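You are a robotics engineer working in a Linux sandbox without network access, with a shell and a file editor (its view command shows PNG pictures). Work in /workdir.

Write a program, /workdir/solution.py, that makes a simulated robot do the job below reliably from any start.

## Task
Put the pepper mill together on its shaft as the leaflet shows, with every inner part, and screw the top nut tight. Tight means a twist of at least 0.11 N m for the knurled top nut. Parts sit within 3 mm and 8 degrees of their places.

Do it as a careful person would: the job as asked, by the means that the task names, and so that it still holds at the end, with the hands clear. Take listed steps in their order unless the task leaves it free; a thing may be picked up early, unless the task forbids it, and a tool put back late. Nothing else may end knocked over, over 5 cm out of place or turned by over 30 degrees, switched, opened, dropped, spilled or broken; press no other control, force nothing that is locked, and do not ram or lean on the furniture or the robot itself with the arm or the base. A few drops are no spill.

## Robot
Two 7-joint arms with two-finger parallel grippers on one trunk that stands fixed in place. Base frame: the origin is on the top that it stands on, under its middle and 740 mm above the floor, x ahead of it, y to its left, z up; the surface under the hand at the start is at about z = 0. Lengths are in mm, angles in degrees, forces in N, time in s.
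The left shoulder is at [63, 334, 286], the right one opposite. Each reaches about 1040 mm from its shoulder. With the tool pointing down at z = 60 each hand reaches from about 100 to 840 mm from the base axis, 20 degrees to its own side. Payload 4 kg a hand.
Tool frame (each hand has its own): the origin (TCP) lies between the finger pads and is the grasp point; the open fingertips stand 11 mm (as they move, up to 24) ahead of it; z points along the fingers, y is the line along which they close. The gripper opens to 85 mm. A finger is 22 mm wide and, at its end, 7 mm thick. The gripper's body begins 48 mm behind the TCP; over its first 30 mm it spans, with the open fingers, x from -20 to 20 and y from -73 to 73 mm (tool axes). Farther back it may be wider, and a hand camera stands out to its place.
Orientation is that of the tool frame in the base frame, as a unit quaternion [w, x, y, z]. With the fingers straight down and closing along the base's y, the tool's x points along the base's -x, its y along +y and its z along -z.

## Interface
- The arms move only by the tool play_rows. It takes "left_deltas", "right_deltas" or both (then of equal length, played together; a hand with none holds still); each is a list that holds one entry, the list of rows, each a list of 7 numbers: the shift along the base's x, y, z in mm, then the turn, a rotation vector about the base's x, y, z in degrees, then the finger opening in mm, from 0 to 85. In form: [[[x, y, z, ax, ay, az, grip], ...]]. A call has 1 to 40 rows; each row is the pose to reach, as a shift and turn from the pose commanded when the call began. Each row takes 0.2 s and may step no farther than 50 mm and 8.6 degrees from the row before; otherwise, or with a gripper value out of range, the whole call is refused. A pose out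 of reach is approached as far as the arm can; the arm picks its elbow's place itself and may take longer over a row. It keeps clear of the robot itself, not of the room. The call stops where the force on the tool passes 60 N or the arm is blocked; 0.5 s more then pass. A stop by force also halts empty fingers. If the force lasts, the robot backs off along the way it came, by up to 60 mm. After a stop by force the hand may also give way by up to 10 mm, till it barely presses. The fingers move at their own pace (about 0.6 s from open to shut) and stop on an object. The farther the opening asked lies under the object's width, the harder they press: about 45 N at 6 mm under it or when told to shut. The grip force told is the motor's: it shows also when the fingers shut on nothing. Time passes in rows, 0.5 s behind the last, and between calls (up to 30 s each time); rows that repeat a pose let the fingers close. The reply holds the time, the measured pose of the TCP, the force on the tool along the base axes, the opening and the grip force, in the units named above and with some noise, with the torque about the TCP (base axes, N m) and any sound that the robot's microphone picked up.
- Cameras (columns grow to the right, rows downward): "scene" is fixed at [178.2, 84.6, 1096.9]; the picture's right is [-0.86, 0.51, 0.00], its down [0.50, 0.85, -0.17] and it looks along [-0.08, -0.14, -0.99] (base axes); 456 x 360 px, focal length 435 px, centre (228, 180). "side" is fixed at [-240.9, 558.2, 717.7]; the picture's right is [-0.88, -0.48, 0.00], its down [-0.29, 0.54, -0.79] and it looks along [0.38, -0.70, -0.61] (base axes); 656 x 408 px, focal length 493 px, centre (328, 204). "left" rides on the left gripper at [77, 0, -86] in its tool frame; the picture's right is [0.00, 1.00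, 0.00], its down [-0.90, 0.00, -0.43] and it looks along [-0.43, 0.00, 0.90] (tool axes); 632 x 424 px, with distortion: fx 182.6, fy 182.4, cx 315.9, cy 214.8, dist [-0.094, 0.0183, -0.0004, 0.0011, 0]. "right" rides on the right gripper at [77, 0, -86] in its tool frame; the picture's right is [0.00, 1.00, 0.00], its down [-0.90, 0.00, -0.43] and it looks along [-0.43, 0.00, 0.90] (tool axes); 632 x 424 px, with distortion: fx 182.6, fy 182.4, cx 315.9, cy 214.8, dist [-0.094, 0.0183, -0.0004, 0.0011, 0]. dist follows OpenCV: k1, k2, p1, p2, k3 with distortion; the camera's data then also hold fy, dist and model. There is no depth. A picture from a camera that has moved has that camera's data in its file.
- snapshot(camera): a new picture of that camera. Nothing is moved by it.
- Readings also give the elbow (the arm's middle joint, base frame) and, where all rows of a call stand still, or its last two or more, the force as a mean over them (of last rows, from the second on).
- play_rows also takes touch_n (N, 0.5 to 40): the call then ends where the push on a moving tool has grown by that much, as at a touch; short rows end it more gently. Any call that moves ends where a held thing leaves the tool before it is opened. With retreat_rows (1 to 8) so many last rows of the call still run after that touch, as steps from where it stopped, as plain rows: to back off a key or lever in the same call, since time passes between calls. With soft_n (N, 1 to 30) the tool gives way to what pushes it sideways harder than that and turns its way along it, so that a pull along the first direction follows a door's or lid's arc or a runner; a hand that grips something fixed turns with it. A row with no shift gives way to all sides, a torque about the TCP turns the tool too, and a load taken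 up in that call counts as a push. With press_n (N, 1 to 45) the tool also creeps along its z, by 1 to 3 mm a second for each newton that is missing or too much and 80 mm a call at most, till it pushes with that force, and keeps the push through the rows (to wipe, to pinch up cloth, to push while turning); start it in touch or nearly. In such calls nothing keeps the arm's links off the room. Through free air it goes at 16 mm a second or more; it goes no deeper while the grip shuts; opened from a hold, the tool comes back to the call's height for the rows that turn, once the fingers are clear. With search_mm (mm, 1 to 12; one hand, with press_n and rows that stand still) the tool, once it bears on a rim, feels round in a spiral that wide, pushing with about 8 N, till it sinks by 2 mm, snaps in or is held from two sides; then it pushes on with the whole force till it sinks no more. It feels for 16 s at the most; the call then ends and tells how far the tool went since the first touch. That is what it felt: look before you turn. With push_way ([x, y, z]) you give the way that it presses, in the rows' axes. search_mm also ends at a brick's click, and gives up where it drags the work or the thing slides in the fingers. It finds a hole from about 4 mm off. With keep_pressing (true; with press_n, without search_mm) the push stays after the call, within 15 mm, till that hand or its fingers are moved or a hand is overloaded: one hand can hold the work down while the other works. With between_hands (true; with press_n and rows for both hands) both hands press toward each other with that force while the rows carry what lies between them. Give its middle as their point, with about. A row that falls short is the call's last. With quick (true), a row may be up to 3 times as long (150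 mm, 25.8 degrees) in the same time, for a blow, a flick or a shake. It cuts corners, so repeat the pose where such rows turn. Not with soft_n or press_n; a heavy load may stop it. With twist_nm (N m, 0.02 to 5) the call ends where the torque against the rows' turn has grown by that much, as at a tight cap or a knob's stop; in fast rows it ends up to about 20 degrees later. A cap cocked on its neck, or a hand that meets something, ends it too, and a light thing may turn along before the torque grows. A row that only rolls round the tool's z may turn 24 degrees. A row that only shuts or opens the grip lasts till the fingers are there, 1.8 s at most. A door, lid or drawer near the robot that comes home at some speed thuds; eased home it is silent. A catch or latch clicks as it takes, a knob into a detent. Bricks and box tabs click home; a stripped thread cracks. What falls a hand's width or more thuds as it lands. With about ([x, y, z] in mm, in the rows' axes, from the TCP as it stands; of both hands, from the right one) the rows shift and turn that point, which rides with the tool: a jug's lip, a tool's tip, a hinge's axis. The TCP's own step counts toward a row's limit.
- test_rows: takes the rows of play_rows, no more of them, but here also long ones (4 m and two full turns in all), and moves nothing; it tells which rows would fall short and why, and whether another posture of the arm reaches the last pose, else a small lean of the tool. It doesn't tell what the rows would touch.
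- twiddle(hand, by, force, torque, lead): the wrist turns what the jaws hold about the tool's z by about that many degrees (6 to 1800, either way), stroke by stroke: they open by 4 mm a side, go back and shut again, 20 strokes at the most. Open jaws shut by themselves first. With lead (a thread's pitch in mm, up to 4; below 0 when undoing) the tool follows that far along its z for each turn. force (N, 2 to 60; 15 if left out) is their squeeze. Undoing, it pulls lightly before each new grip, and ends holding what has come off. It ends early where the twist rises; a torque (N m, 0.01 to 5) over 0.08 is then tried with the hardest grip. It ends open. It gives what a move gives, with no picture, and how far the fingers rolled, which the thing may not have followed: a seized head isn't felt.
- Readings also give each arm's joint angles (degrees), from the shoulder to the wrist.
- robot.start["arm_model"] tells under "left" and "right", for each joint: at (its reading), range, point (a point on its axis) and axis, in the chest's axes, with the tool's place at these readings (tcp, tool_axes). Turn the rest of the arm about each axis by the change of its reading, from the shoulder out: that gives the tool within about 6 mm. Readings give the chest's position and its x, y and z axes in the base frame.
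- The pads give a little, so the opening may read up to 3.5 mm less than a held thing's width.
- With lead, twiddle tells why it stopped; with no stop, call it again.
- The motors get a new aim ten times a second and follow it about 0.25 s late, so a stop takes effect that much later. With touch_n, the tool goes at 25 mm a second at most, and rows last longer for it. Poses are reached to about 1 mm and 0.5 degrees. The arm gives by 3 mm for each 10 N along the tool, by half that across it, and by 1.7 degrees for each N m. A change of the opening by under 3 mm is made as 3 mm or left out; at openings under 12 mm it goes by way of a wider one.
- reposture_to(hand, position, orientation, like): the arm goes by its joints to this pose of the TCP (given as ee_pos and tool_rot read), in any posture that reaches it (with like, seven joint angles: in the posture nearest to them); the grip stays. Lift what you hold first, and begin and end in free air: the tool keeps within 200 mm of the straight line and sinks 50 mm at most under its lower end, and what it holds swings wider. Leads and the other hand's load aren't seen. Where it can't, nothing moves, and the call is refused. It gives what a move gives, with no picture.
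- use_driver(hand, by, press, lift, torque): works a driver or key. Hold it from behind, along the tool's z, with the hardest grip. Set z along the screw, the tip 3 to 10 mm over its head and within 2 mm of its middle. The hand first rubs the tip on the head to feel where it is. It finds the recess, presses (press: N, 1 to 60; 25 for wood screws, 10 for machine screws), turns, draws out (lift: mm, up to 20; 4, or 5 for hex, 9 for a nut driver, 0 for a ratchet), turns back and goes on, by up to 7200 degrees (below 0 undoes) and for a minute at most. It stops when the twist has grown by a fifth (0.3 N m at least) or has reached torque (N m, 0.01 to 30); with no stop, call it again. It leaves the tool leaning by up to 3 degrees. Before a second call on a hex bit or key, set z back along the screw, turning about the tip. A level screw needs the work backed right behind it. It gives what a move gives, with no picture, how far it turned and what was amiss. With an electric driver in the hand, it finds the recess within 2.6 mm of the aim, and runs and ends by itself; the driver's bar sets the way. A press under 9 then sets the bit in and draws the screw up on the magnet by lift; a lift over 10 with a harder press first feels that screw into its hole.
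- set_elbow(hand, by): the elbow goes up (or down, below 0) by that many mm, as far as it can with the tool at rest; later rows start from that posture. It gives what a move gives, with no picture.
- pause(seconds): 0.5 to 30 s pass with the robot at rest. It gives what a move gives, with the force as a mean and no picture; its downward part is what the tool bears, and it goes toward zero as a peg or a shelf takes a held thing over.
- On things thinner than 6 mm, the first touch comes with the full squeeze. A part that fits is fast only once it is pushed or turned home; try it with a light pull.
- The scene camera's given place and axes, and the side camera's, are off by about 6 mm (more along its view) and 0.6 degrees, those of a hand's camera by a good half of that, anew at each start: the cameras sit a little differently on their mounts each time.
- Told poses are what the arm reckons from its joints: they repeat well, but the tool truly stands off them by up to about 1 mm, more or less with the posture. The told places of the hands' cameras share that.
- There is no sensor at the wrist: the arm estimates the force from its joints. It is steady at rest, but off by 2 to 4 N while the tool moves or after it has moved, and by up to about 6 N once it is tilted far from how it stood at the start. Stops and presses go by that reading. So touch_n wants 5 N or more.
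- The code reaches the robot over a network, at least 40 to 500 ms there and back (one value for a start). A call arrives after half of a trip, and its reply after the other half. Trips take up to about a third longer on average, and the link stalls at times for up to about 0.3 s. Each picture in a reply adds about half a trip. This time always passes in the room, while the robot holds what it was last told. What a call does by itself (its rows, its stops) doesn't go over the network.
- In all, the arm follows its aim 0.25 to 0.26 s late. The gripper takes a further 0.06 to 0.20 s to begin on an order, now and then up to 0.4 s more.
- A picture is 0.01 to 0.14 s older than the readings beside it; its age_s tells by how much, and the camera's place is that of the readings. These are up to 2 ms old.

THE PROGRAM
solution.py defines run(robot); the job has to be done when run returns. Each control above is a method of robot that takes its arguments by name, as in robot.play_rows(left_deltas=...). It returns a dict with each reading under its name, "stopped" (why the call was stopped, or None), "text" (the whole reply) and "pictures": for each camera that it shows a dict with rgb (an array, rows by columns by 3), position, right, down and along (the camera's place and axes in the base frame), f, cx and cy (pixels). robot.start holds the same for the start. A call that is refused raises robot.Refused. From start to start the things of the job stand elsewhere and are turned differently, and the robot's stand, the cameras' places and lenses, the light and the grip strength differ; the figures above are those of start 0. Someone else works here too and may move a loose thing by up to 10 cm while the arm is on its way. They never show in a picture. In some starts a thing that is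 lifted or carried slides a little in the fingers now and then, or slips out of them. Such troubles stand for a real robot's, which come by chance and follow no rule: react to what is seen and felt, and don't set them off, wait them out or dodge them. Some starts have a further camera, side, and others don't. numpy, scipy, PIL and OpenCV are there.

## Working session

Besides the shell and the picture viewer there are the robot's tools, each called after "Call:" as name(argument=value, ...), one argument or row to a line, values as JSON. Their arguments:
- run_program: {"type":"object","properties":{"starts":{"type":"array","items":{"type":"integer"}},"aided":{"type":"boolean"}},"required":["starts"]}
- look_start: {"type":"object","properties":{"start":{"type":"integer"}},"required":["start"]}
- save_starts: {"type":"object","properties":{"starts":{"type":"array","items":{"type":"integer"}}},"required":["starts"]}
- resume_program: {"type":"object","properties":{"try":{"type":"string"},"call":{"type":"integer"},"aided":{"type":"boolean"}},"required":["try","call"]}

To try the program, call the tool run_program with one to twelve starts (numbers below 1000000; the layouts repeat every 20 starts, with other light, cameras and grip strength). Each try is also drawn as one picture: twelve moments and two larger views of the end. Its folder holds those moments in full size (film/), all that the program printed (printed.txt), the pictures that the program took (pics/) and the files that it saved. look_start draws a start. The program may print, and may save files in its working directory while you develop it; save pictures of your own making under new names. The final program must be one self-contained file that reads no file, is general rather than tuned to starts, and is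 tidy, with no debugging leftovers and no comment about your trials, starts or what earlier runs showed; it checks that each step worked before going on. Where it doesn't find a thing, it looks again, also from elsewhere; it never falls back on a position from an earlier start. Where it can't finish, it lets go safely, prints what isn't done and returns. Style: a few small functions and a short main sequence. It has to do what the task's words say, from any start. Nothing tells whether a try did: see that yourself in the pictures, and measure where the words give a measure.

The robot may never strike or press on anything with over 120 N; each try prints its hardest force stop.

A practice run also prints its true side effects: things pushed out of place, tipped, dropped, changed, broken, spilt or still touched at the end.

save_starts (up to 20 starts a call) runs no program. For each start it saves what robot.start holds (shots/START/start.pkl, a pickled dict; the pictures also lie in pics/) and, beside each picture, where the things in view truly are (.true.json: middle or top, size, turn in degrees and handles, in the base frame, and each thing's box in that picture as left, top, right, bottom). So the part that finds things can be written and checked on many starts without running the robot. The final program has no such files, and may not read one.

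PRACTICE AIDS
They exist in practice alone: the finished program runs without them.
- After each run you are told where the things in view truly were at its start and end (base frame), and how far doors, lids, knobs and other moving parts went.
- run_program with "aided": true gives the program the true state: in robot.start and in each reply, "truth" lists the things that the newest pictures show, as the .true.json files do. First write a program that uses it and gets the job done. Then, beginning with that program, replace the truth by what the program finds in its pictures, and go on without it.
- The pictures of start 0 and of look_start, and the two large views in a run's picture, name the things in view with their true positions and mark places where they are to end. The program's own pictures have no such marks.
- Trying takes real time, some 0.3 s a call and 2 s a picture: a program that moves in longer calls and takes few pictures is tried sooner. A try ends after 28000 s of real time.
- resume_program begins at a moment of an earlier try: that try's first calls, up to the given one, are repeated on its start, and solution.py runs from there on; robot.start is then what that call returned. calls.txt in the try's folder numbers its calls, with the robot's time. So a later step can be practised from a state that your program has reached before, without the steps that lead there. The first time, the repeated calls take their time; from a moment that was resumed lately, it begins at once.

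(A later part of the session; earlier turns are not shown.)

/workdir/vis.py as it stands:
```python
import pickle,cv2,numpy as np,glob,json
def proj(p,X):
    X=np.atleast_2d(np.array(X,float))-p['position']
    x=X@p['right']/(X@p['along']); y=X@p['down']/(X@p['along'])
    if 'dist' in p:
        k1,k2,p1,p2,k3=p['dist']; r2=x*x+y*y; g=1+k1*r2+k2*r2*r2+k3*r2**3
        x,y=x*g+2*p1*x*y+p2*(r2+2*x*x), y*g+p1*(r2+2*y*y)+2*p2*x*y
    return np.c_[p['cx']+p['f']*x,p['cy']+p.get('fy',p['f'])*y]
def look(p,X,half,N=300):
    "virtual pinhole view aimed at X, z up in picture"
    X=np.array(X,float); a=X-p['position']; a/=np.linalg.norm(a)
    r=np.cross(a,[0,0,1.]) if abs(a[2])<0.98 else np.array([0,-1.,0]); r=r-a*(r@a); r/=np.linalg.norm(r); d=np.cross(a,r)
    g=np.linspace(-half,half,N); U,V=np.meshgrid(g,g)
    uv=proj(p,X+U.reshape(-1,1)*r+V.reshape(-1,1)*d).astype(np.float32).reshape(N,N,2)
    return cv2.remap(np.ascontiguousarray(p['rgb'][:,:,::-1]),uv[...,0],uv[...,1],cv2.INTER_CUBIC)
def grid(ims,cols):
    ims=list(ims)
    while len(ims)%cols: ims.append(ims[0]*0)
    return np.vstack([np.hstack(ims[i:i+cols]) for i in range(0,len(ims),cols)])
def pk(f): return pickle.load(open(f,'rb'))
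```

```bash
cd /workdir; cat src/d_cell.py src/e_eyes.py
```

```text
# ---------------------------------------------------------------- the cell

class Cell:
    """The robot and what it knows of the table.

    The stack is the foot with the parts on its shaft. Dropped parts may lie any way up; trail is where one was last seen.
    """

    def __init__(self, robot):
        self.robot, self.state = robot, dict(robot.start)
        self.leaflet, self.places, self.stack, self.tight = None, {}, [FOOT], False
        self.dropped, self.trail = set(), np.array([200.0, 0.0, 0.0])
        self.arms = [Arm(self, "left"), Arm(self, "right")]

    def call(self, control, **arguments):
        """Works a control of the robot and checks that no load was lost; returns why it was stopped, or None."""
        try:
            reply = getattr(self.robot, control)(**arguments)
        except self.robot.Refused as refusal:
            raise Trouble(f"{control} was refused: {refusal}") from refusal
        self.state.update(reply)
        stopped, arm = reply.get("stopped"), self.carrier
        if arm and arm.read("grip_width") < arm.load.part.width - 4.5:
            self.dropped.add(part := arm.load.part)
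            self.trail, arm.load = arm.tcp * FLAT, None
            raise Trouble(f"the {part.name} slipped out of the fingers")
        if stopped and "left the tool" in stopped:
            raise Trouble(stopped)
        return stopped

    def look(self, camera, mount=np.zeros(6)):
        self.call("snapshot", camera=camera)
        blockers = [spheres_over(POST + [arm.chain.base for arm in self.arms])]
        for arm in self.arms:
            centres, radii = arm.chain.spheres(arm.read("joint angles")[None], hand_spheres(arm.read("grip_width")))
            blockers.append(np.c_[centres[0] + arm.tcp - arm.chain.forward(arm.read("joint angles")[None])[0], radii])
        return View(self.state["pictures"][camera], np.vstack(blockers), mount)

    @property
    def carrier(self):
        """The arm that holds a part, or None."""
        return next((arm for arm in self.arms if arm.load), None)

    @property
    def carried(self):
        return self.group(self.carrier.load.part, self.carrier.held) if self.carrier else {}

    @property
    def missing(self):
        return [part for part in PARTS if part not in [*self.places, *self.carried, *self.stack[1:]]]

    @property
    def mill(self):
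        return self.places[FOOT].origin

    def group(self, part, place):
        """A part at a place; the foot comes with all that is on its shaft."""
        return {each: Place(place.at(each.seat * UP), place.turn) for each in self.stack} if part is FOOT else {part: place}

    def put(self, part, place):
        self.places.update(self.group(part, place))

    def forget(self, part):
        self.trail = part.middle(self.places[part]) * FLAT
        for each in self.group(part, self.places[part]):
            del self.places[each]

    def obstacles(self, skip=()):
        """Upright cylinders that cover the camera post and the parts."""
        cylinders = list(POST)
        for part, place in self.places.items():
            for radius, low, high in () if part in skip else part.cylinders:
                cuts = np.linspace(low, high, 2 + int(place.tilt > 1) * int((high - low) / 25))
                for a, b in zip(place.at(np.outer(cuts[:-1], UP)), place.at(np.outer(cuts[1:], UP))):
                    rim = radius * np.sin(np.radians(place.tilt))
                    cylinders.append((*(a + b)[:2] / 2, np.hypot(radius, np.hypot(*(a - b)[:2]) / 2),
                                      min(a[2], b[2]) - rim, max(a[2], b[2]) + rim))
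        return cylinders


# ---------------------------------------------------------------- seeing

def unit(vectors):
    return vectors / np.linalg.norm(vectors, axis=-1, keepdims=True)


def around(profile, angles):
    """Points or directions (radius, height), turned about the z axis."""
    return np.stack([profile[..., 0] * np.cos(angles), profile[..., 0] * np.sin(angles), profile[..., 1] + 0 * angles], -1)


def first_hits(part, eye, rays):
    """How far along each ray the part is met; all in the part's frame."""
    (r0, z0), (b, a), (x, y, z) = part.corners.T, part.sides.T, rays.T[..., None]
    g, h = b * (eye[2] - z0) + a * r0, b * z
    dd, od, oo = x * x + y * y, eye[0] * x + eye[1] * y, eye[:2] @ eye[:2]
    root = np.sqrt(np.abs(a * a * (od * od - dd * oo) + dd * g * g - 2 * od * g * h + oo * h * h))
    t = (g * h - a * a * od - a * root) / (a * a * dd - h * h + 1e-12)
    r, z = np.hypot(eye[0] + t * x, eye[1] + t * y) - r0, eye[2] + t * z - z0
    on = (np.abs(r * a - z * b) < 0.01) & (np.abs((r * b + z * a) / (a * a + b * b) - 0.5) <= 0.5)
    return np.where(on, t, np.inf).min(1)


@lru_cache(None)
def patches_of(part):
    """Small patches that cover a part: their middles, their normals (as long as their areas) and finishes."""
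    areas = 2 * np.pi * (part.corners[:, 0] + part.sides[:, 0] / 2) * np.linalg.norm(part.sides, axis=1)
    ends, k = np.r_[0, np.cumsum(areas)], np.arange(1000) + 0.5
    side, share = np.divmod(np.interp(k / len(k) * ends[-1], ends, np.arange(len(ends))), 1)
    side, angles = side.astype(int), k * np.pi * (3 - np.sqrt(5))
    normals = around(unit(part.sides)[side, ::-1] * [1, -1], angles) * ends[-1] / len(k)
    return around(part.corners[side] + share[:, None] * part.sides[side], angles), normals, part.finishes[side]


def contours_of(part, eye):
    """Short pieces of a part's rims and of its outline as seen from eye: their middles and their spans."""
    way = unit(part.sides)
    sharp = ((way * np.roll(way, 1, 0)).sum(1) < 0.7) & (part.corners[:, 0] > 0)
    angles, rims = np.linspace(0, 2 * np.pi, 60, False), part.corners[sharp, None]
    points, spans = [around(rims, angles)], [around(rims * [angles[1], 0], angles + np.pi / 2)]
    for corner, side, (b, a) in zip(part.corners, part.sides, way):
        cos = (a * corner[0] + b * (eye[2] - corner[1])) / (a * np.hypot(*eye[:2]) + 1e-9)
        if a > 0 and abs(cos) < 1:
            count = int(np.linalg.norm(side) / 2.5) + 1
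            angles = np.arctan2(eye[1], eye[0]) + np.arccos(cos) * np.array([[1], [-1]]) + np.zeros(count)
            points.append(around(corner + np.outer((np.arange(count) + 0.5) / count, side) + [0.05, 0], angles))
            spans.append(around(side / count, angles))
    return [np.vstack([piece.reshape(-1, 3) for piece in pieces]) for pieces in (points, spans)]


def misfit(differences):
    """How badly colours with these differences agree."""
    return 0.5 * (differences * differences) @ SPREAD ** -2


def colours_against_table(rgb):
    """The warmth, greenness and brightness of each pixel against those of the bare table around it."""
    logs = np.log(rgb.astype(np.float32) + 10)
    blue = logs[..., 2] - logs[..., 0]
    colours = (logs - np.median(logs[blue >= np.percentile(blue, 80)], axis=0)) @ np.float32([[1, -0.5, 0], [0, 1, 1], [-1, -0.5, 0]])
    small, tint = cv2.resize(colours, None, fx=0.25, fy=0.25, interpolation=cv2.INTER_AREA), 0
    for _ in range(2):
        weight = np.exp(-2 * misfit(small - tint))[..., None]
        sums = cv2.GaussianBlur(np.dstack([small * weight, weight]), None, 6)
        tint = sums[..., :3] / (sums[..., 3:] + 0.04)
    return colours - cv2.resize(tint, logs.shape[1::-1])


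class View:
    """A picture, its camera, and spheres that cover what of the robot may be in its way."""

    def __init__(self, picture, blockers, mount=np.zeros(6)):
        self.picture, self.blockers, self.image = picture, blockers, colours_against_table(picture["rgb"])
        self.aim(mount)

    def aim(self, mount):
        """Corrects the camera's given place by a shift and a turn along its own axes."""
        axes = np.array([self.picture[name] for name in ("right", "down", "along")]).T
        self.eye = self.picture["position"] + axes @ mount[:3]
        self.axes = axes @ Rotation.from_rotvec(mount[3:], degrees=True).as_matrix()

    def pixels(self, points):
        x, y, z = np.moveaxis((points - self.eye) @ self.axes, -1, 0)
        x, y = x / np.maximum(z, 1), y / np.maximum(z, 1)
        k1, k2, p1, p2, k3 = self.picture.get("dist", np.zeros(5))
        r2 = np.minimum(x * x + y * y, 9)
        gain = 1 + r2 * (k1 + r2 * (k2 + r2 * k3)) + 2 * (p1 * y + p2 * x)
        f, fy = self.picture["f"], self.picture.get("fy", self.picture["f"])
        return np.stack([self.picture["cx"] + f * (x * gain + p2 * r2), self.picture["cy"] + fy * (y * gain + p1 * r2)], -1)

    def colours(self, points):
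        """The colours at a table of points; not numbers outside of the picture."""
        if not points.size:
            return points
        return cv2.remap(self.image, np.float32(self.pixels(points)), None, cv2.INTER_LINEAR, borderValue=[np.nan] * 3)

    def rays(self, points):
        """Directions and distances from the camera to points."""
        far = np.linalg.norm(points - self.eye, axis=-1)
        return (points - self.eye) / far[..., None], far

    def behind(self, points, spheres):
        """Which points lie behind one of the spheres."""
        (rays, far), (toward, near), radii = self.rays(points), self.rays(spheres[:, :3]), spheres[:, 3]
        cones = np.where(near > radii + 25, np.sqrt(np.abs(1 - (radii / near) ** 2)), 2)
        return ((rays @ toward.T > cones) & (far[:, None] > near - radii)).any(1)

    def shows(self, points, things=None):
        """Which points are in the picture, and hidden neither by the robot nor by the things."""
        size = np.array(self.image.shape[1::-1])
        shown = (np.abs(self.pixels(points) - size / 2) < size / 2 - 2).all(1)
        shown[shown] = ~self.behind(points[shown], self.blockers)
        for part, place in (things or {}).items():
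            rays, far = self.rays(points[shown])
            shown[shown] = first_hits(part, place.inverse().at(self.eye), rays @ place.turn.as_matrix()) > far - 0.5
        return shown

    def shows_well(self, part, place):
        """Whether the camera looks down at most of a part's lower end."""
        points = place.at(part.spheres[part.spheres[:, 2] < 50, :3])
        return self.rays(place.origin)[0][2] < -0.6 and self.shows(points).mean() > 0.8


class Sketch:
    """What a view should show of some things: shaded patches, pairs of points astride contours, and table around them."""

    def __init__(self, view, things, others, on_table):
        self.view, self.hiding = view, {**others, **things}
        self.add_patches(things)
        self.add_contours(things, on_table)
        self.size = self.areas.sum() + self.lengths.sum()

    def add_patches(self, things):
        rows = [(place.at(patches_of(part)[0]), place.turn.apply(patches_of(part)[1]), patches_of(part)[2])
                for part, place in things.items()]
        points, normals, finishes = map(np.concatenate, zip(*rows))
        rays, far = self.view.rays(points)
        areas = -(rays * normals).sum(1) * (self.view.picture["f"] / far) ** 2
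        seen = areas > 0
        seen[seen] = self.view.shows(points[seen], self.hiding)
        rays, normals, shades = rays[seen], unit(normals[seen]), FINISHES[finishes[seen]]
        upward = np.clip(0.5 + rays[:, 2] - 2 * (rays * normals).sum(1) * normals[:, 2], 0, 1)
        self.points, self.areas = points[seen], areas[seen]
        self.shades = shades[:, 0] + np.float32(upward[:, None]) * (shades[:, 1] - shades[:, 0])

    def add_contours(self, things, on_table):
        view, rows = self.view, []
        for part, place in things.items():
            points, spans = contours_of(part, place.inverse().at(view.eye))
            rows.append((place.at(points), place.turn.apply(spans)))
        points, spans = map(np.concatenate, zip(*rows))
        seen = view.shows(points, self.hiding)
        points, (rays, far) = points[seen], view.rays(points[seen])
        across = np.cross(rays, spans[seen])
        pixel = unit(across) * far[:, None] / view.picture["f"]
        self.pairs = points + 0.7 * pixel, points - 0.7 * pixel
        self.lengths = np.linalg.norm(across, axis=1) * view.picture["f"] / far
        halo = np.vstack([points + 2.5 * pixel, points - 2.5 * pixel])
        bare = view.shows(view.eye + 3 * (halo - view.eye), self.hiding) & on_table
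        self.halo, self.halo_areas = halo[bare], 3 * np.tile(self.lengths, 2)[bare]

    def scores(self, shifts):
        """How much better than bare table the things explain the picture, at each of the shifts."""
        faces, halo, inner, outer = (self.view.colours(points + shifts[:, None]) for points in (self.points, self.halo, *self.pairs))
        terms = ((np.minimum(misfit(faces), 4) - np.minimum(misfit(faces - self.shades), 6), self.areas),
                 (-np.clip(misfit(halo) - 1, 0, 3), self.halo_areas),
                 (10 * np.sqrt(np.linalg.norm(inner - outer, axis=-1)) - 3, self.lengths))
        return sum(np.nan_to_num(term) @ weights for term, weights in terms)


Match = namedtuple("Match", "shift score quality")


def match(views, things, reach, others=None, axes=np.eye(3)[:2], on_table=True):
    """The shift along axes, within about reach, at which the things fit the views best."""
    sketches = [Sketch(view, things, others or {}, on_table) for view in views]
    best, step, count = np.zeros(3), reach / 3, 3
    while step > reach / 60:
        shifts = best + step * np.array(list(product(range(-count, count + 1), repeat=len(axes)))) @ axes
        scores = sum(sketch.scores(shifts) for sketch in sketches)
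        best, step, count = shifts[scores.argmax()], step / 2.5, 2
    return Match(best, scores.max(), scores.max() / (sum(sketch.size for sketch in sketches) + 20))


def floor_map(views, height=0, slack=0, known=()):
    """The views' vote on each point of GRID: -1 for bare table, 1 for something within slack that is not a known cylinder."""
    points, votes, weights = (GRID + height * UP).reshape(-1, 3), 0.0, 1e-9
    for view in views:
        rays, far = view.rays(points)
        shown = rays[:, 2] < -0.55
        shown[shown] = view.shows(points[shown]) & ~view.behind(points[shown], spheres_over(known))
        weight = (shown * rays[:, 2] ** 4 * (view.picture["f"] / far) ** 2).reshape(GRID.shape[:2])
        stuff = (misfit(view.colours(GRID + height * UP)) > 2) & (weight > 0)
        near = cv2.distanceTransform(np.uint8(~stuff), cv2.DIST_L2, 5) * GRID_STEP <= slack
        votes, weights = votes + weight * (2 * near - 1), weights + weight
    return np.float32(votes / weights)
```

```bash
cd /workdir; cat src/f_plans.py src/g_finding.py
```

```text
# ---------------------------------------------------------------- planning grips

Grip = namedtuple("Grip", "way load")


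@lru_cache(None)
def hold(part, tilt=0, lean=0, goal=0):
    """The load with most of the band between the pads, and the fingers off the table at both tilts of the part."""
    width, low, high = part.band
    turn, tip = Rotation.from_euler("y", tilt - 180 - lean, degrees=True), fingertip(width) * UP
    across, deep = (grid.ravel() for grid in np.meshgrid(np.arange(-12.0, 13), np.arange(-6.0, 26, 0.25)))
    origins = tip + np.c_[across, 0 * across, -deep] - turn.apply(UP) * (low + high) / 2
    line = origins[:, None] + np.outer(np.linspace(low, high, 15), turn.apply(UP)) - tip
    cover = np.minimum(11 - np.abs(line[..., 0]), -line[..., 2]).clip(0, 3).mean(1) - 1e-3 * (across ** 2 + deep ** 2)
    for pose, floor in ((tilt, 1.5 if tilt or lean else low), (goal, -3.0)):
        up = attitude(0, lean + pose - tilt).inv().apply(UP)
        cover -= 9 * (part.resting([0, 0], pose).origin[2] + (tip - origins) @ up - 11 * abs(up[0]) < floor - 0.01)
    return Load(part, Place(origins[cover.argmax()], turn)) if cover.max() > 0.4 else None


def tool_paths(places, load, slant=False):
    """Ways of the tool from above to where its load is at these places, and the tool's turns."""
    tools = [place @ load.place.inverse() for place in places]
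    tcps, turns = np.array([tool.origin for tool in tools]), Rotation.concatenate([tool.turn for tool in tools])
    back = -turns.apply(UP) if slant else UP
    near = [tcps + distance * back for distance in (70, 40, 18, 0)]
    top = near[0] * FLAT + np.outer(np.maximum(TRAVEL_Z, tcps[:, 2] + 125), UP)
    return np.stack([top, (top + near[0]) / 2, *near], 1), turns


def grips(cell, part, place, arms, lean=0, side=1, swing=0):
    """The grips on a part with this lean, the best first; afterward its tilt is to be less by swing."""
    tilt, axis = round(place.tilt), place.turn.apply(UP)
    load = hold(part, side * tilt, lean, side * (tilt - swing))
    if load is None:
        return []
    hand = hand_spheres(part.width)
    hand = hand[hand[:, 2] < -55]
    if (cylinder_gaps(load.place.inverse().at(hand[:, :3]), [(0, 0, *c) for c in part.cylinders]) < hand[:, 3] - 4).any():
        return []
    yaws = YAWS if tilt in (0, 180) else [np.degrees(np.arctan2(side * axis[1], side * axis[0]))]
    paths, turns = tool_paths([part.resting(part.middle(place), side * tilt, yaw) for yaw in yaws], load, slant=True)
    shape, skip, cost = shape_of(part.width + 16, load), cell.group(part, place), 0.25 * abs(lean) + 4 * (lean < 0)
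    return sorted((Grip(way, load) for arm in arms for way in arm.ways(paths, turns, shape, skip, cost)), key=lambda grip: grip.way.score)


def fitting_ways(arm, load, mill, sweep=0):
    """The ways down the shaft, from where the camera sees the mill, on which the wrist can turn clockwise by sweep."""
    turns = attitude(YAWS)
    over = mill - turns.apply(load.place.origin)
    low = over + load.part.seat * UP
    low[:, 2] = np.maximum(low[:, 2], LOWEST_OVER_SHAFT)
    paths = np.stack([over + (SHAFT_TOP + 35) * UP - turns.apply([30, 0, 0]), over + (SHAFT_TOP + 25) * UP, over + SHAFT_TOP * UP, low], 1)
    ways = arm.ways(paths, turns, shape_of(load.part.width + 12, load), arm.cell.stack)
    rolls = np.array([arm.side * way.last[6] for way in ways if way.score < 40])
    return [way for way in ways if all((np.abs(rolls - arm.side * way.last[6] - k) < 9).any() for k in range(0, sweep + 1, 15))]


def fitters(cell, mill):
    """The arms that can fit parts to a mill standing there."""
    return [arm for arm in cell.arms if all(fitting_ways(arm, hold(part), mill, STROKE) for part in (BODY, COLLAR))]


def plan_tightening(cell, mill):
    """A way for one hand to the rim of the foot, and one for the other hand to the nut; or None."""
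    rim = Load(FOOT, Place(np.array([9.0, 0, 23]), attitude(0, 64)).inverse())
    paths, turns = tool_paths([FOOT.resting(mill, 0, yaw) for yaw in YAWS], rim, slant=True)
    ways = [way for arm in cell.arms for way in arm.ways(paths, turns, shape_of(74), PARTS)]
    for way in sorted(ways, key=lambda way: way.score)[:12]:
        way.arm.waiting = way.last
        turning = fitting_ways(way.arm.other, hold(NUT), mill, 270)
        way.arm.waiting = way.arm.rest
        if turning:
            return way, turning[0]


def workable(cell, mill):
    return bool(fitters(cell, mill) and plan_tightening(cell, mill))


def free_spots(cell, part):
    """Places in the open where a part can stand and be worked with, the handiest first."""
    spots = np.array([(x, y, 0.0) for x, y in product(np.arange(140, 341, 15), np.arange(-240, 241, 15))])
    obstacles = cell.obstacles(cell.stack if part is FOOT else [part])
    room = np.min([cylinder_gaps(spots + z * UP, obstacles) for z in (5, 85)], axis=0) - part.radius
    room = np.minimum(room, room_gaps(spots, cell.leaflet) - 60 - part.radius)
    order = np.argsort(np.hypot(spots[:, 0] - 240, spots[:, 1]) - 3 * np.minimum(room, 55))
    chosen = []
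    for spot in spots[order][room[order] > 18]:
        if len(chosen) < 12 and all(np.linalg.norm(spot - other) > 40 for other in chosen):
            chosen.append(spot)
    if part is FOOT:
        return sorted((spot for spot in chosen if workable(cell, spot)), key=lambda spot: -len(fitters(cell, spot)))
    arms = fitters(cell, cell.mill) if FOOT in cell.places else cell.arms
    return [spot for spot in chosen if any(grip.way.score < EASY - 5 for grip in grips(cell, part, part.resting(spot), arms))]


def putting_way(arm, load, tilt, spots):
    """A way to set the load down at the first of the spots where the arm can, or None."""
    part = load.part
    for spot in spots:
        paths, turns = tool_paths([part.resting(spot, tilt, yaw).shifted(6 * UP) for yaw in YAWS], load)
        ways = arm.ways(paths, turns, shape_of(part.width + 16, load), arm.cell.stack if part is FOOT else [part])
        if ways and ways[0].score < 25:
            return ways[0]


def plan_shift(cell, part):
    """A grip with which a part can be brought into the open, upright or nearer to it."""
    place = cell.places[part]
    tilt, spots = round(place.tilt), free_spots(cell, part)
    swing = tilt if tilt < 120 else 90
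    choices = [(1, lean) for lean in (0, 15, -15, 30, -30, 45, -45, 60)] if not tilt else [
        (side, side * lean) for side in (1, -1) for lean in (30, 45, 60)]
    found = [(grip, side) for side, lean in choices for grip in grips(cell, part, place, cell.arms, lean, side, swing)[:2]]
    for grip, side in sorted(found, key=lambda pair: pair[0].way.score):
        way = putting_way(grip.way.arm, grip.load, side * (tilt - swing), spots)
        if way:
            return Grip(grip.way, grip.load._replace(way=way))
    raise Trouble(f"the {part.name} lies where no hand can take it")


# ---------------------------------------------------------------- finding things

# Outlooks of the left hand over the table (x, y, the camera's height, yaw); the right hand's are their mirror images.
OUTLOOKS = [(290, 60, 300, 180), (135, 30, 380, 0), (0, 140, 300, 60), (190, 190, 300, 270), (300, 310, 300, 105), (190, 440, 310, 150)]


def overlook(cell, xy, height, yaw=None, standoff=0.0, arms=None):
    """A view from about this height and yaw, with the camera standoff short of xy; None if no hand gets there."""
    yaws, lifts = (grid.ravel() for grid in np.meshgrid(YAWS, [0, 40, 80, 140]))
    turns = attitude(yaws)
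    tcps = np.r_[xy[:2], height] + np.outer(lifts, UP) + turns.apply([standoff, 0, 0] - CAMERA)
    cost = 0.3 * lifts + (0 if yaw is None else 0.25 * np.abs((yaws - yaw + 180) % 360 - 180))
    paths = np.stack([tcps * FLAT + np.outer(np.maximum(tcps[:, 2], TRAVEL_Z), UP), tcps], 1)
    ways = [way for arm in arms or ([cell.carrier] if cell.carrier else cell.arms)
            for way in arm.ways(paths, turns, shape_of(arm.opening if arm.load else 85, arm.load), cost=cost)]
    if ways:
        way = min(ways, key=lambda way: way.score)
        way.arm.go(way, 85)
        if way.path[1, 2] < TRAVEL_Z:
            way.arm.move(way.path[1], way.turn, hold=2)
        return way.arm.look()


def sweep(cell, arm):
    """An arm's views of its half of the table."""
    views = [overlook(cell, (x, arm.side * y), height, arm.side * yaw, arms=[arm]) for x, y, height, yaw in OUTLOOKS]
    return list(filter(None, views))


def find_leaflet(views):
    """The place of the middle of the leaflet's front edge, with x pointing away from the robot; or None."""
    floor, best = floor_map(views), (0.6, None)
    offsets = np.stack(np.meshgrid(*[np.arange(-95, 96) * GRID_STEP] * 2, 0.0, indexing="ij"), -1)[:, :, 0]
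    for heading in [*np.arange(-40, 41, 1.5), *np.arange(140, 221, 1.5)]:
        turn = Rotation.from_euler("z", heading, degrees=True)
        back, side, _ = np.moveaxis(offsets @ turn.as_matrix(), -1, 0)
        edge = np.where((back > 0) & (np.abs(side) < 210), 1, -1 - 2 * (back > 0)) * (np.abs(back) < 21) * (np.abs(side) < 270)
        fits = cv2.filter2D(floor, -1, np.float32(edge / np.abs(edge).sum()), borderType=cv2.BORDER_CONSTANT)
        fits *= (np.abs(GRID[..., 1]) < 280) & (GRID @ turn.apply([1, 0, 0]) > 60)
        if fits.max() > best[0]:
            best = fits.max(), Place(GRID.reshape(-1, 3)[fits.argmax()], turn)
    return best[1]


def blobs(cell, views, slack):
    """The middles and radii of the things on the table that are not accounted for."""
    stuff = floor_map(views, 9, slack, cell.obstacles()) > 0.2
    points = GRID[stuff] + 9 * UP
    stuff[stuff] = (room_gaps(points, cell.leaflet) > -5) | (np.abs(points[:, 1]) > 485)
    boxes = cv2.connectedComponentsWithStats(np.uint8(stuff))[2][1:, :4]
    return [((GRID[row, column] + GRID[row + rows - 1, column + columns - 1]) / 2, max(rows, columns) * GRID_STEP / 2 - slack)
            for column, row, columns, rows in boxes]


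def judge(cell, views, part, place, reach, count=3):
    """The place near this one where a part fits the nearest views that show it, and the match; None if none does."""
    views = sorted((view for view in views if view.shows_well(part, place)), key=lambda view: view.rays(place.origin)[1])[:count]
    if not views:
        return place, None
    others = {other: cell.places[other] for other in (FOOT, BODY, HEAD) if other in cell.places and other not in cell.group(part, place)}
    others.update(cell.carried)
    found = match(views, cell.group(part, place), reach, others)
    if np.linalg.norm(found.shift) > 4 and found.quality > 0:
        place = place.shifted(found.shift)
        found = match(views, cell.group(part, place), 3, others)
    return place.shifted(found.shift), found


def best_pose(cell, views, part, middle, reach, count):
    """The place and match of a part at its likeliest attitude around middle."""
    def best(attitudes):
        trials = [(*judge(cell, views, part, part.resting(middle, *angles), reach, count), angles) for angles in attitudes]
        return max(trials, key=lambda trial: trial[1].score if trial[1] else -np.inf)

    if part not in cell.dropped:
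        return best([(0, 0)])[:2]
    place, found, (tilt, heading) = best([(0, 0), (180, 0), *product(part.lying, range(0, 360, 30))])
    for step in (12, 5) if tilt % 180 else ():
        middle, reach = part.middle(place), 3
        place, found, (tilt, heading) = best([(tilt, heading + k * step) for k in (-1, 0, 1)])
    return place, found


def examine(cell, part, place):
    """The place of a part that seems to be here, from two close views; None if it is not."""
    cell.put(part, place)
    middle = part.middle(place)
    height = 300 if {FOOT, BODY} & {*cell.missing, part} else 150
    views = list(filter(None, (overlook(cell, middle, height, yaw, 30) for yaw in (120, 240))))
    cell.forget(part)
    place, found = best_pose(cell, views, part, middle, 8, 2)
    return place if found and found.quality > GOOD else None


def identify(cell, views, rough=False):
    """Gives the missing parts the places of the blobs that they fit best, with a closer look where in doubt."""
    slack, count = (9, 1) if rough else (0, 3)
    wanted, spots = cell.missing, blobs(cell, views, slack)
    scores, trials = np.zeros((len(wanted), len(spots))), {}
    for (i, part), (j, (middle, radius)) in product(enumerate(wanted), enumerate(spots)):
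        if 0.4 * part.radius - slack < radius < part.radius + 0.6 * part.height + 8:
            _, found = trials[i, j] = best_pose(cell, views, part, middle, 6 + slack + abs(radius - part.radius), count)
            scores[i, j] = found.score if found and found.quality > FAIR else 0
    while scores.any():
        i, j = max(zip(*linear_sum_assignment(scores, maximize=True)), key=lambda pair: scores[pair])
        part, (place, found), scores[i, j] = wanted[i], trials[i, j], 0
        if not rough and (part in cell.dropped or found.quality < SURE):
            place = examine(cell, part, place)
        if place:
            cell.put(part, place)
            cell.dropped.discard(part)
            scores[i], scores[:, j] = 0, 0


def calibrate(cell, views):
    """How a camera sits on its mount, from where its views show the same parts."""
    marks = [part for part in (FOOT, RING, COLLAR, BUSH, DISC, HEAD, COLLET) if part in cell.places]
    tops = np.array([cell.places[part].origin + min(part.height, 18) * UP for part in marks]).reshape(-1, 3)

    def misses(x):
        for view in views:
            view.aim(x[:6])
        points = tops + np.c_[x[6:].reshape(-1, 2), np.zeros(len(marks))]
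        errors = [view.pixels(points[k]) - pixel for view, k, pixel in sightings]
        return np.r_[np.ravel(errors) / 0.15, x[:3] / 3, x[3:6] / 0.4, x[6:] / 10]

    x = np.zeros(6 + 2 * len(marks))
    for reach in (20, 3):
        sightings = []
        for view, (k, part) in product(views, enumerate(marks)):
            place, found = judge(cell, [view], part, cell.places[part].shifted([*x[6 + 2 * k:8 + 2 * k], 0]), reach)
            if found and found.quality > GOOD:
                sightings.append((view, k, view.pixels(place.origin + tops[k, 2] * UP)))
        x = least_squares(misses, x, loss="soft_l1").x
        misses(x)
    return x[:6]


def survey(cell):
    """Finds the leaflet and the parts, and calibrates the hands' cameras on the way."""
    for arm in cell.arms:
        arm.move(np.clip(arm.tcp, [-np.inf, -np.inf, 340], [380, np.inf, np.inf]))
    for arm in sorted(cell.arms, key=lambda arm: -arm.side * arm.tcp[1]):
        arm.park()
    leaflet = find_leaflet([cell.look("scene")])
    cell.leaflet = leaflet and leaflet.shifted(leaflet.turn.apply([-20, 0, 0]))
    halves = [sweep(cell, arm) for arm in cell.arms]
    views = halves[0] + halves[1]
    cell.leaflet = find_leaflet(views) or cell.leaflet
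    if cell.leaflet is None:
        raise Trouble("the leaflet is not in sight")
    identify(cell, views, rough=True)
    for arm, half in zip(cell.arms, halves):
        arm.mount = calibrate(cell, half)
    cell.leaflet = find_leaflet(views) or cell.leaflet
    cell.places.clear()
    identify(cell, views)


def follow(cell, part, view, reach):
    """Brings a part's place up to date; it must be about where it was."""
    was = cell.places[part].origin
    place, found = judge(cell, [view], part, cell.places[part], reach)
    if found and found.quality < FAIR:
        cell.forget(part)
        raise Trouble(f"the {part.name} is gone from its place")
    cell.put(part, place)
    if np.linalg.norm(place.origin - was) > 8:
        raise Trouble(f"the {part.name} has moved")


def search(cell):
    """Looks for the missing parts around where one was last seen, then farther, then all over the table."""
    trail = cell.trail
    for radius, count in ((50, 2), (190, 5), (None, 0)):
        if radius:
            spots = trail + around(np.array([radius, 0.0]), np.linspace(0, 2 * np.pi, count, False) + np.pi / 2)
            views = list(filter(None, (overlook(cell, spot, 310, standoff=20) for spot in spots)))
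        else:
            views = [view for arm in cell.arms for view in sweep(cell, arm)]
        for part in [part for part in cell.places if part not in cell.stack[1:]]:
            place, found = judge(cell, views, part, cell.places[part], 6)
            cell.put(part, place)
            if found and found.quality < FAIR:
                cell.forget(part)
        identify(cell, views)
        if not cell.missing:
            return
        cell.dropped.update(cell.missing)
    raise Trouble("not found: " + ", ".join(part.name for part in cell.missing))
```

```bash
cd /workdir; cat x_dev.py; cat x4.py; cat bx.sh; for s in 1 9 16 14; do echo == $s; cat runs/019_start$s/log.txt; done
```

```text
# ---- development hooks: log against the truth, save views
import pickle,time,sys
np.set_printoptions(suppress=True,precision=1,linewidth=200)
TRUE={}; LOG=open('log.txt','w',buffering=1); CELL=[None]; COUNT=[0]
def log(*a): print('%6.1f c%d'%(CELL[0].state['t'],COUNT[0]),*a,file=LOG)
def short(p): return p.name.split()[-1]
def note_truth(cell):
    for t in cell.state.get('truth') or []:
        for part in PARTS:
            if t['name'].split()[-1]==short(part) and (abs(t['centre'][1])<480 or t['name'] in('pepper mill '+short(part),part.name)): TRUE[part]=dict(t,t=cell.state['t'])
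def tr(part):
    t=TRUE.get(part)
    return '' if not t else f"[{short(part)} true {np.array(t['centre'])} z{t['foot_top_z'][0]:.0f} tilt {t['tilt']:.0f} yaw {t['yaw']:.0f}{'' if t['t']==CELL[0].state['t'] else ' old'}]"
_call=Cell.call
def call(self,control,**k):
    CELL[0]=self; COUNT[0]+=1
    try:
        r=_call(self,control,**k)
        if control!='play_rows' and control!='snapshot' or r and 'touch' not in r:
            log('  >',control,[l.split('; the commanded')[0][:150] for l in self.state['text'].split('\n') if not l.startswith(('t:','left_','right_','chest','left joints','right joints','taken'))])
        return r
    finally:
        if control=='snapshot': note_truth(self)
        snd=[l for l in self.state.get('text','').split('\n') if 'sound' in l.lower() or 'heard' in l.lower()]
        if snd: log('  sound',snd)
Cell.call=call
_look=Cell.look
def look(self,camera,mount=np.zeros(6)):
    v=_look(self,camera,mount); f=sys._getframe(1); names=[]
    while f and len(names)<4: names.append(f.f_code.co_name); f=f.f_back
    tag=[n for n in names if n not in('look','overlook','<genexpr>','<listcomp>','wrapped')]+['x']
    a=self.carrier; P=lambda pl:(pl.origin,pl.turn.as_quat()); pic=dict(v.picture); pic['rgb']=cv2.imencode('.png',pic['rgb'])[1]
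    pickle.dump(dict(picture=pic,blockers=v.blockers,mount=mount,camera=camera,truth=self.state.get('truth'),places={p.name:P(q) for p,q in self.places.items()},
        stack=len(self.stack),held=a and (a.load.part.name,P(a.held),P(a.tool)),leaflet=self.leaflet and P(self.leaflet),state={k:v for k,v in self.state.items() if k.startswith(('left_','right_'))}),
        open('v%04d_%s.pkl'%(self.state['t'],tag[0]),'wb'))
    return v
Cell.look=look
def wrap(name,after,before=None):
    f=globals()[name]
    def wrapped(*a,**k):
        b=before and before(*a,**k)
        try: r=f(*a,**k)
        except Trouble as e:
            if not getattr(e,'seen',0): log('TROUBLE in',name,':',str(e)[:200]); e.seen=1
            raise
        after(r,b,*a,**k); return r
    globals()[name]=wrapped
def err(part,place): return (part.middle(place)-TRUE[part]['centre'])[:2] if part in TRUE else '?'
LAST=[None]
_match=match
def match(*a,**k): LAST[0]=r=_match(*a,**k); return r
wrap('calibrate',lambda r,b,c,v:log('mount',np.round(r,2).tolist(),len(v)))
wrap('survey',lambda r,b,c:log('surveyed',{short(p):err(p,q).round(1).tolist() if p in TRUE else q.origin[:2].round().tolist() for p,q in c.places.items()},'missing',[p.name for p in c.missing],'leaflet',c.leaflet.origin))
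wrap('examine',lambda r,b,c,p,q:log('examine',short(p),q.origin,'tilt %.0f'%q.tilt,'->',r and (p.middle(r),round(r.tilt),round(np.degrees(np.arctan2(*r.turn.apply(UP)[1::-1])))),'q %.2f'%LAST[0].quality,tr(p)))
wrap('follow',lambda r,b,c,p,v,reach:log('  follow',short(p),'moved',(c.places[p].origin-b)[:2],'err',err(p,c.places[p]),'q %.2f'%LAST[0].quality if LAST[0] else 'unseen'),lambda c,p,v,reach:(LAST.__setitem__(0,None),c.places[p].origin)[1])
wrap('search',lambda r,b,c:log('found',[(short(p),round(c.places[p].tilt),tr(p)) for p in b if p in c.places]),lambda c:(log('search',[p.name for p in c.missing],c.trail),c.missing)[1])
def run(robot):
    cell=Cell(robot); t0=time.process_time()
    survey(cell); log('cpu',time.process_time()-t0,'workable',workable(cell,cell.mill))
cat src/a_head.py src/b_parts.py src/c_motion.py src/d_cell.py src/e_eyes.py src/f_plans.py src/g_finding.py $(ls src/h_*.py 2>/dev/null) "$@" > solution.py; python3 -c "import ast;ast.parse(open('solution.py').read())"
== 1
  39.9 c13   > reposture_to []
  64.5 c23   > reposture_to []
  86.9 c32   > reposture_to []
 111.5 c42   > reposture_to []
 111.5 c43 mount [-2.87, 3.15, 5.08, 0.04, 0.0, 0.19] 6
 111.5 c43 mount [5.12, -1.36, -3.36, -0.31, 0.08, 0.13] 6
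 132.6 c45   > reposture_to []
 144.0 c51 examine collet [128.1 101.8   0. ] tilt 0 -> (array([126.9, 101.3,   4. ]), 0, 0) q 1.01 [collet true [126. 102.   4.] z0 tilt 0 yaw 82]
 144.0 c51 surveyed {'body': [0.5, -0.2], 'foot': [1.2, -0.5], 'collar': [1.5, 0.0], 'head': [0.6, -0.3], 'bush': [1.3, 0.3], 'disc': [1.6, 0.0], 'ring': [1.2, 0.3], 'cone': [2.0, 0.9], 'nut': [0.8, -0.4], 'spring': [1.6, 0.1], 'collet': [0.9, -0.7]} missing [] leaflet [390.  54.   0.]
 144.0 c51 cpu 14.29873605 workable True
== 9
  31.9 c10   > reposture_to []
  79.5 c28   > reposture_to []
 104.1 c40 mount [-1.67, -1.11, 3.03, 0.05, 0.05, -0.22] 6
 104.1 c40 mount [3.17, -1.05, -5.65, 0.36, -0.2, 0.15] 6
 128.8 c46 examine body [235.5 -57.2   0. ] tilt 0 -> (array([234.9, -57.4,  46. ]), 0, 0) q 1.75 [body true [235. -57.  46.] z0 tilt 0 yaw 36]
 147.3 c52   > reposture_to []
 149.6 c54 examine spring [228.4  53.1   0. ] tilt 0 -> (array([227.5,  53.7,   9. ]), 0, 0) q 1.76 [spring true [228.  54.   9.] z0 tilt 0 yaw -19]
 175.2 c62   > reposture_to []
 177.5 c64 examine collet [  36.7 -174.4    0. ] tilt 0 -> (array([  37.9, -173.8,    4. ]), 0, 0) q 1.21 [collet true [  37. -174.    4.] z0 tilt 0 yaw 179]
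 177.5 c64 surveyed {'body': [-0.1, -0.4], 'collar': [1.1, -1.1], 'foot': [-0.0, -0.5], 'head': [1.0, -0.0], 'bush': [-0.1, 0.4], 'ring': [1.7, -0.1], 'disc': [1.0, -0.6], 'cone': [1.0, 0.3], 'nut': [-0.3, -0.5], 'spring': [-0.5, -0.3], 'collet': [0.9, 0.2]} missing [] leaflet [402.  48.   0.]
 177.5 c64 cpu 13.921869320999999 workable False
== 16
  40.7 c13   > reposture_to []
  65.6 c23   > reposture_to []
  88.5 c32   > reposture_to []
 113.4 c42   > reposture_to []
 113.4 c43 mount [-1.15, 0.29, 2.94, 0.06, -0.13, 0.47] 6
 113.4 c43 mount [2.58, 0.13, 2.19, 0.45, 0.25, 0.25] 6
 141.8 c46   > reposture_to []
 150.5 c52 examine spring [ 20.6 159.6   0. ] tilt 0 -> None q -0.57 [spring true [ 20. 158.   9.] z0 tilt 0 yaw 150]
 150.5 c52 surveyed {'foot': [-0.4, 0.3], 'body': [0.1, 1.1], 'collar': [0.5, 1.0], 'head': [-0.4, 1.8], 'bush': [0.3, 1.4], 'ring': [0.0, 1.0], 'disc': [-0.3, 1.4], 'collet': [0.5, 1.1], 'cone': [-0.5, 1.2], 'nut': [-0.5, 1.8], 'spring': [-1.3, -464.3]} missing [] leaflet [-156.   84.    0.]
 150.5 c52 cpu 14.571727907 workable True
== 14
  40.0 c13   > reposture_to []
  64.5 c23   > reposture_to []
  85.9 c30   > reposture_to []
 109.8 c42 mount [0.9, 2.1, 5.42, -0.1, 0.07, -0.31] 6
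 109.8 c42 mount [1.62, 1.15, -6.01, 0.04, 0.28, 0.08] 6
 109.8 c42 surveyed {'body': [0.5, 0.2], 'foot': [0.4, 0.7], 'head': [0.1, 0.9], 'collar': [-0.5, 1.5], 'bush': [0.4, 0.1], 'ring': [-0.6, 0.3], 'disc': [-0.2, 1.0], 'cone': [0.2, 1.4], 'collet': [0.3, -0.1], 'nut': [0.1, 0.2], 'spring': [-0.2, 1.0]} missing [] leaflet [414.  81.   0.]
 109.8 c42 cpu 14.745104081 workable True
```

```bash
cd /workdir; cat dv.py; cat x1.py; cat mock.py; ls runs; ls runs/019_start1
```

```text
import pickle,sys,time,glob,os,numpy as np
exec(''.join(open(f).read() for f in 'src/a_head.py src/b_parts.py src/c_motion.py src/d_cell.py src/e_eyes.py src/f_plans.py src/g_finding.py'.split()))
from vis import pk,grid,look
np.set_printoptions(suppress=True,precision=2,linewidth=170)
def spheres_of(cyl):
    return np.array([(x,y,z,r) for x,y,r,lo,hi in cyl for z in np.linspace(lo+min(r,(hi-lo)/2)*.5,hi-min(r,(hi-lo)/2)*.5,int((hi-lo)/r)+1)])
STATIC=spheres_of(POST+[(60,330,48,0,335),(60,-330,48,0,335)])
def view_of(p,mount=np.zeros(6)):
    b=STATIC
    if 'tcp' in p:
        h=hand_spheres(float(p['w'])); b=np.vstack([b,np.c_[p['tcp']+h[:,:3]@p['R'].T,h[:,3]]])
    return View(p,b,mount)
def truth_places(T):
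    out={}
    for t in T:
        for part in PARTS:
            if t['name'].split()[-1]==part.name.split()[-1] and abs(t['centre'][1])<480:
                if t['tilt']<3: out[part]=Place(np.r_[t['centre'][:2],t['foot_top_z'][0]].astype(float),Rotation.identity())
    return out
def search(score,axes,reach,fine=0.1):
    best=np.zeros(3); step=reach/3; n=3
    while step>fine:
        s=best+np.array(list(product(np.arange(-n,n+1)*step,repeat=len(axes))))@axes
        v=score(s); best=s[v.argmax()]; step/=2.5; n=2
    return best,v.max()
def overlay(view,sk,X,half,N=300,shift=0):
    p=dict(view.picture); p['position']=view.eye; p['right'],p['down'],p['along']=view.axes.T
    im=look(p,X,half,N); im=(255*(im/255.)**0.7).astype(np.uint8); a=unit(X-view.eye)
    r=np.cross(a,[0,0,1.]) if abs(a[2])<0.98 else np.array([0,-1.,0]); r=r-a*(r@a); r/=np.linalg.norm(r); d=np.cross(a,r)
    P=(sk.pairs[0]+sk.pairs[1])/2+shift-view.eye; P=P/(P@a)[:,None]*np.linalg.norm(X-view.eye)
    for u,v in np.c_[P@r,P@d]/half*(N-1)/2+(N-1)/2: cv2.circle(im,(int(u*16),int(v*16)),10,(0,255,0),-1,cv2.LINE_AA,4)
    return im
FAIR,GOOD,DEBUG=0.3,1.0,[]
exec(open('x_truth.py').read().replace('np.set_printoptions','dict'))
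class Robot:
    class Refused(Exception): pass
    def __init__(s,k): s.start=pickle.load(open(f'shots/{k}/start.pkl','rb'))
# ---- experiment: all fits with the true state
def tool(arm): return Place(arm.tcp,arm.turn)
def update(arm,name=None):
    for p,t in snap(arm,name).items():
        if p is FOOT: arm.cell.set_mill(t['centre'])
        elif p not in arm.cell.stack and not(arm.load and arm.load.part is p):
            if t['tilt']>10: raise Trouble(f'{p.name} is tilted {t}')
            if p in arm.cell.places and np.linalg.norm(arm.cell.places[p].origin[:2]-t['centre'][:2])>6: print('MOVED',p.name,arm.cell.places[p].origin,t['centre'],arm.cell.state['t'])
            arm.cell.places[p]=p.resting(t['centre'])
def pick(cell,grip):
    way,load,width=grip; arm=way.arm; part=load.part; was=cell.places[part].origin
    arm.go(way,width+16); update(arm,'hi_'+part.name)
    if np.linalg.norm(cell.places[part].origin-was)>6: raise Trouble('moved')
    arm.move(way.path[2],way.turn); arm.move(way.path[3],way.turn,hold=2); update(arm,'lo_'+part.name)
    d=cell.places[part].origin-was
    if np.linalg.norm(d)>6: arm.move(way.path[2],way.turn);arm.move(way.path[0],way.turn); raise Trouble('moved')
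    arm.settle(way.path[4]+d,way.turn); arm.move(way.path[5]+d,way.turn,step=5,touch_n=10,hold=2)
    arm.move(opening=max(0,width-8),hold=4); print('   pick',part.name,arm.name,'lean',round(180-load.place.tilt),'width',arm.read('grip_width'),arm.read('grip_force'),'t',cell.state['t'])
    arm.load=load; snap(arm,'grip_'+part.name)
    if part is not FOOT: del cell.places[part]
    else: cell.places.pop(FOOT)
    try:
        arm.move(way.path[2]+d,way.turn,hold=0); arm.move(way.path[0]+d,way.turn)
    except Trouble: notes(cell); print('   SLIP at',arm.tcp,cell.state['t']); raise
    snap(arm,'lift_'+part.name); show(cell,part)
    return arm
def shift(cell,part):
    grip,way=plan_shift(cell,part); arm=pick(cell,grip)
    arm.go(way); arm.move(way.path[3],way.turn); arm.reach(way.path[-1]-12*UP,way.turn,step=3,touch_n=6)
    print('   put',(tool(arm)@arm.load.place).origin); arm.load=None
    arm.move(opening=2*part.radius+12 if part is not FOOT else 25,hold=4); arm.move(way.path[0],way.turn); update(arm,'put_'+part.name); show(cell,part)
POKES=[(0,0)]+[(r*np.cos(a),r*np.sin(a)) for r,n in ((1.3,5),(2.5,8)) for a in np.linspace(0,2*np.pi,n,False)]
def fit(arm):
    cell=arm.cell; load=arm.load; part=load.part
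    way=fitting_ways(arm,load,cell.mill,150 if part is NUT or part.square else 0)[0]; arm.go(way); R=way.turn
    over=lambda h,s=(0,0): cell.mill+[*s,h]-R.apply(load.place.origin)
    bottom=lambda:(tool(arm)@load.place).origin[2]
    arm.move(over(SHAFT_TOP+25),R,hold=2); update(arm,'over_'+part.name)
    low=max(part.seat-8,114-R.apply(-load.place.origin)[2]); h=SHAFT_TOP+4
    for s in POKES:
        arm.settle(over(h,s),R); st=arm.reach(over(low,s),R,step=3,touch_n=6)
        print('   poke',np.round(s,1),'bottom %.1f'%bottom(),arm.read('wrist_force'),bool(st))
        if part.square and abs(bottom()-SQUARE_TOP)<4.5:
            snap(arm); show(cell,FOOT,part)
            for k in range(6):
                st=arm.reach(None,arm.turn*Rotation.from_euler('z',20,degrees=True),spin=3,press_n=7); notes(cell)
                print('   turn',k,'bottom %.1f'%bottom(),arm.read('wrist_force'),arm.read('ft_torque'),arm.read('joint angles')[6])
                if bottom()<SQUARE_TOP-6: break
            snap(arm); show(cell,FOOT,part); R=arm.turn
            st=arm.reach(np.r_[arm.tcp[:2],over(low)[2]],R,step=3,touch_n=6); print('   on','bottom %.1f'%bottom(),arm.read('wrist_force'),bool(st))
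        if not st or bottom()<part.seat+4 or part is NUT: break
        h=bottom()+4
    snap(arm,'down_'+part.name); show(cell,FOOT,part)
    if part is NUT: return
    if st:
        arm.reach(hold=6,press_n=20); print('   pressed','bottom %.1f'%bottom(),arm.read('wrist_force')); notes(cell)
    arm.load=None; arm.move(opening=part.bands[0][0]+12,hold=4); cell.stack.append(part)
    arm.move(np.r_[arm.tcp[:2],TRAVEL_Z],R); update(arm,'up_'+part.name); show(cell,FOOT,part)
def run(robot):
    cell=Cell(robot); cell.leaflet=true_leaflet(robot.start['truth'])
    for p,t in true_places(cell).items(): cell.places[p]=p.resting(t['centre'])
    for a in cell.arms: a.move(np.array([min(a.tcp[0],380),a.tcp[1],max(a.tcp[2],340)]))
    for a in sorted(cell.arms,key=lambda a:-a.side*a.tcp[1]): a.park()
    if not fitters(cell,cell.mill): shift(cell,FOOT)
    for part in PARTS[1:]:
        print(part.name)
        for attempt in range(5):
            try:
                g=grips(cell,part,cell.places[part],fitters(cell,cell.mill),part.bands[0])
                if not g or g[0].way.score>35: shift(cell,part); continue
                fit(pick(cell,g[0])); break
            except Trouble as e:
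                print('   TROUBLE',e,cell.state['t']); notes(cell)
                for a in cell.arms:
                    if not a.parked:
                        if a.load: return
                        a.move(np.r_[a.tcp[:2],max(a.tcp[2],TRAVEL_Z)],opening=85,hold=5); snap(a,'lost_'+part.name); show(cell,part); update(a)
import pickle,sys,time,numpy as np
exec(''.join(open(f).read() for f in 'src/a_head.py src/b_parts.py src/c_motion.py src/d_cell.py src/f_plans.py x_truth.py'.split()))
from tr import truth
class Robot:
    class Refused(Exception): pass
    def __init__(s,k): s.start=pickle.load(open(f'shots/{k}/start.pkl','rb'))
def cell_of(k):
    c=Cell(Robot(k)); T=list(truth(k).values()); c.state['truth']=T; c.leaflet=true_leaflet(T)
    for p,t in true_places(c).items(): c.places[p]=p.resting(t['centre'])
    for a in c.arms: c.state[a.name+'_joint angles']=a.rest
    return c
if __name__=='__main__':
  for k in map(int,sys.argv[1:]):
    c=cell_of(k); t0=time.time(); out=[]
    def shift(p):
        try:
            g,w=plan_shift(c,p); at=(Place(w.path[-1],w.turn)@g.load.place).origin
            out.append(f"{p.name}:{g.way.arm.name[0]} lean {180-g.load.place.tilt:.0f} sc {g.way.score:.0f}->{at[:2].round()}"); c.places[p]=p.resting(at)
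        except Trouble as e: out.append('!!!'+str(e))
    arms=fitters(c,c.mill)
    if not arms: shift(FOOT); arms=fitters(c,c.mill)
    for p in PARTS[1:]:
        if p not in c.places: continue
        g=grips(c,p,c.places[p],arms,p.bands[0])
        if not g or g[0].way.score>35: shift(p)
        c.stack.append(p); c.set_mill(c.mill)
    print(k,[a.name for a in arms],round(time.time()-t0),out)
002_start1
003_start1
004_start18
005_start18
006_start18
007_start12
008_start12
009_start18
010_start14
010_start16
010_start3
010_start8
011_start15
011_start7
012_start13
012_start15
012_start19
012_start7
013_start15
014_start15
015_start15
016_start15
017_start15
018_start12
018_start15
019_start1
019_start14
019_start16
019_start9
calls.txt
film
film.png
log.txt
pics
printed.txt
solution.py
v0019_survey.pkl
v0027_sweep.pkl
v0034_sweep.pkl
v0041_sweep.pkl
v0050_sweep.pkl
v0058_sweep.pkl
v0064_sweep.pkl
v0074_sweep.pkl
v0081_sweep.pkl
v0088_sweep.pkl
v0097_sweep.pkl
v0105_sweep.pkl
v0111_sweep.pkl
v0134_examine.pkl
v0144_examine.pkl
```

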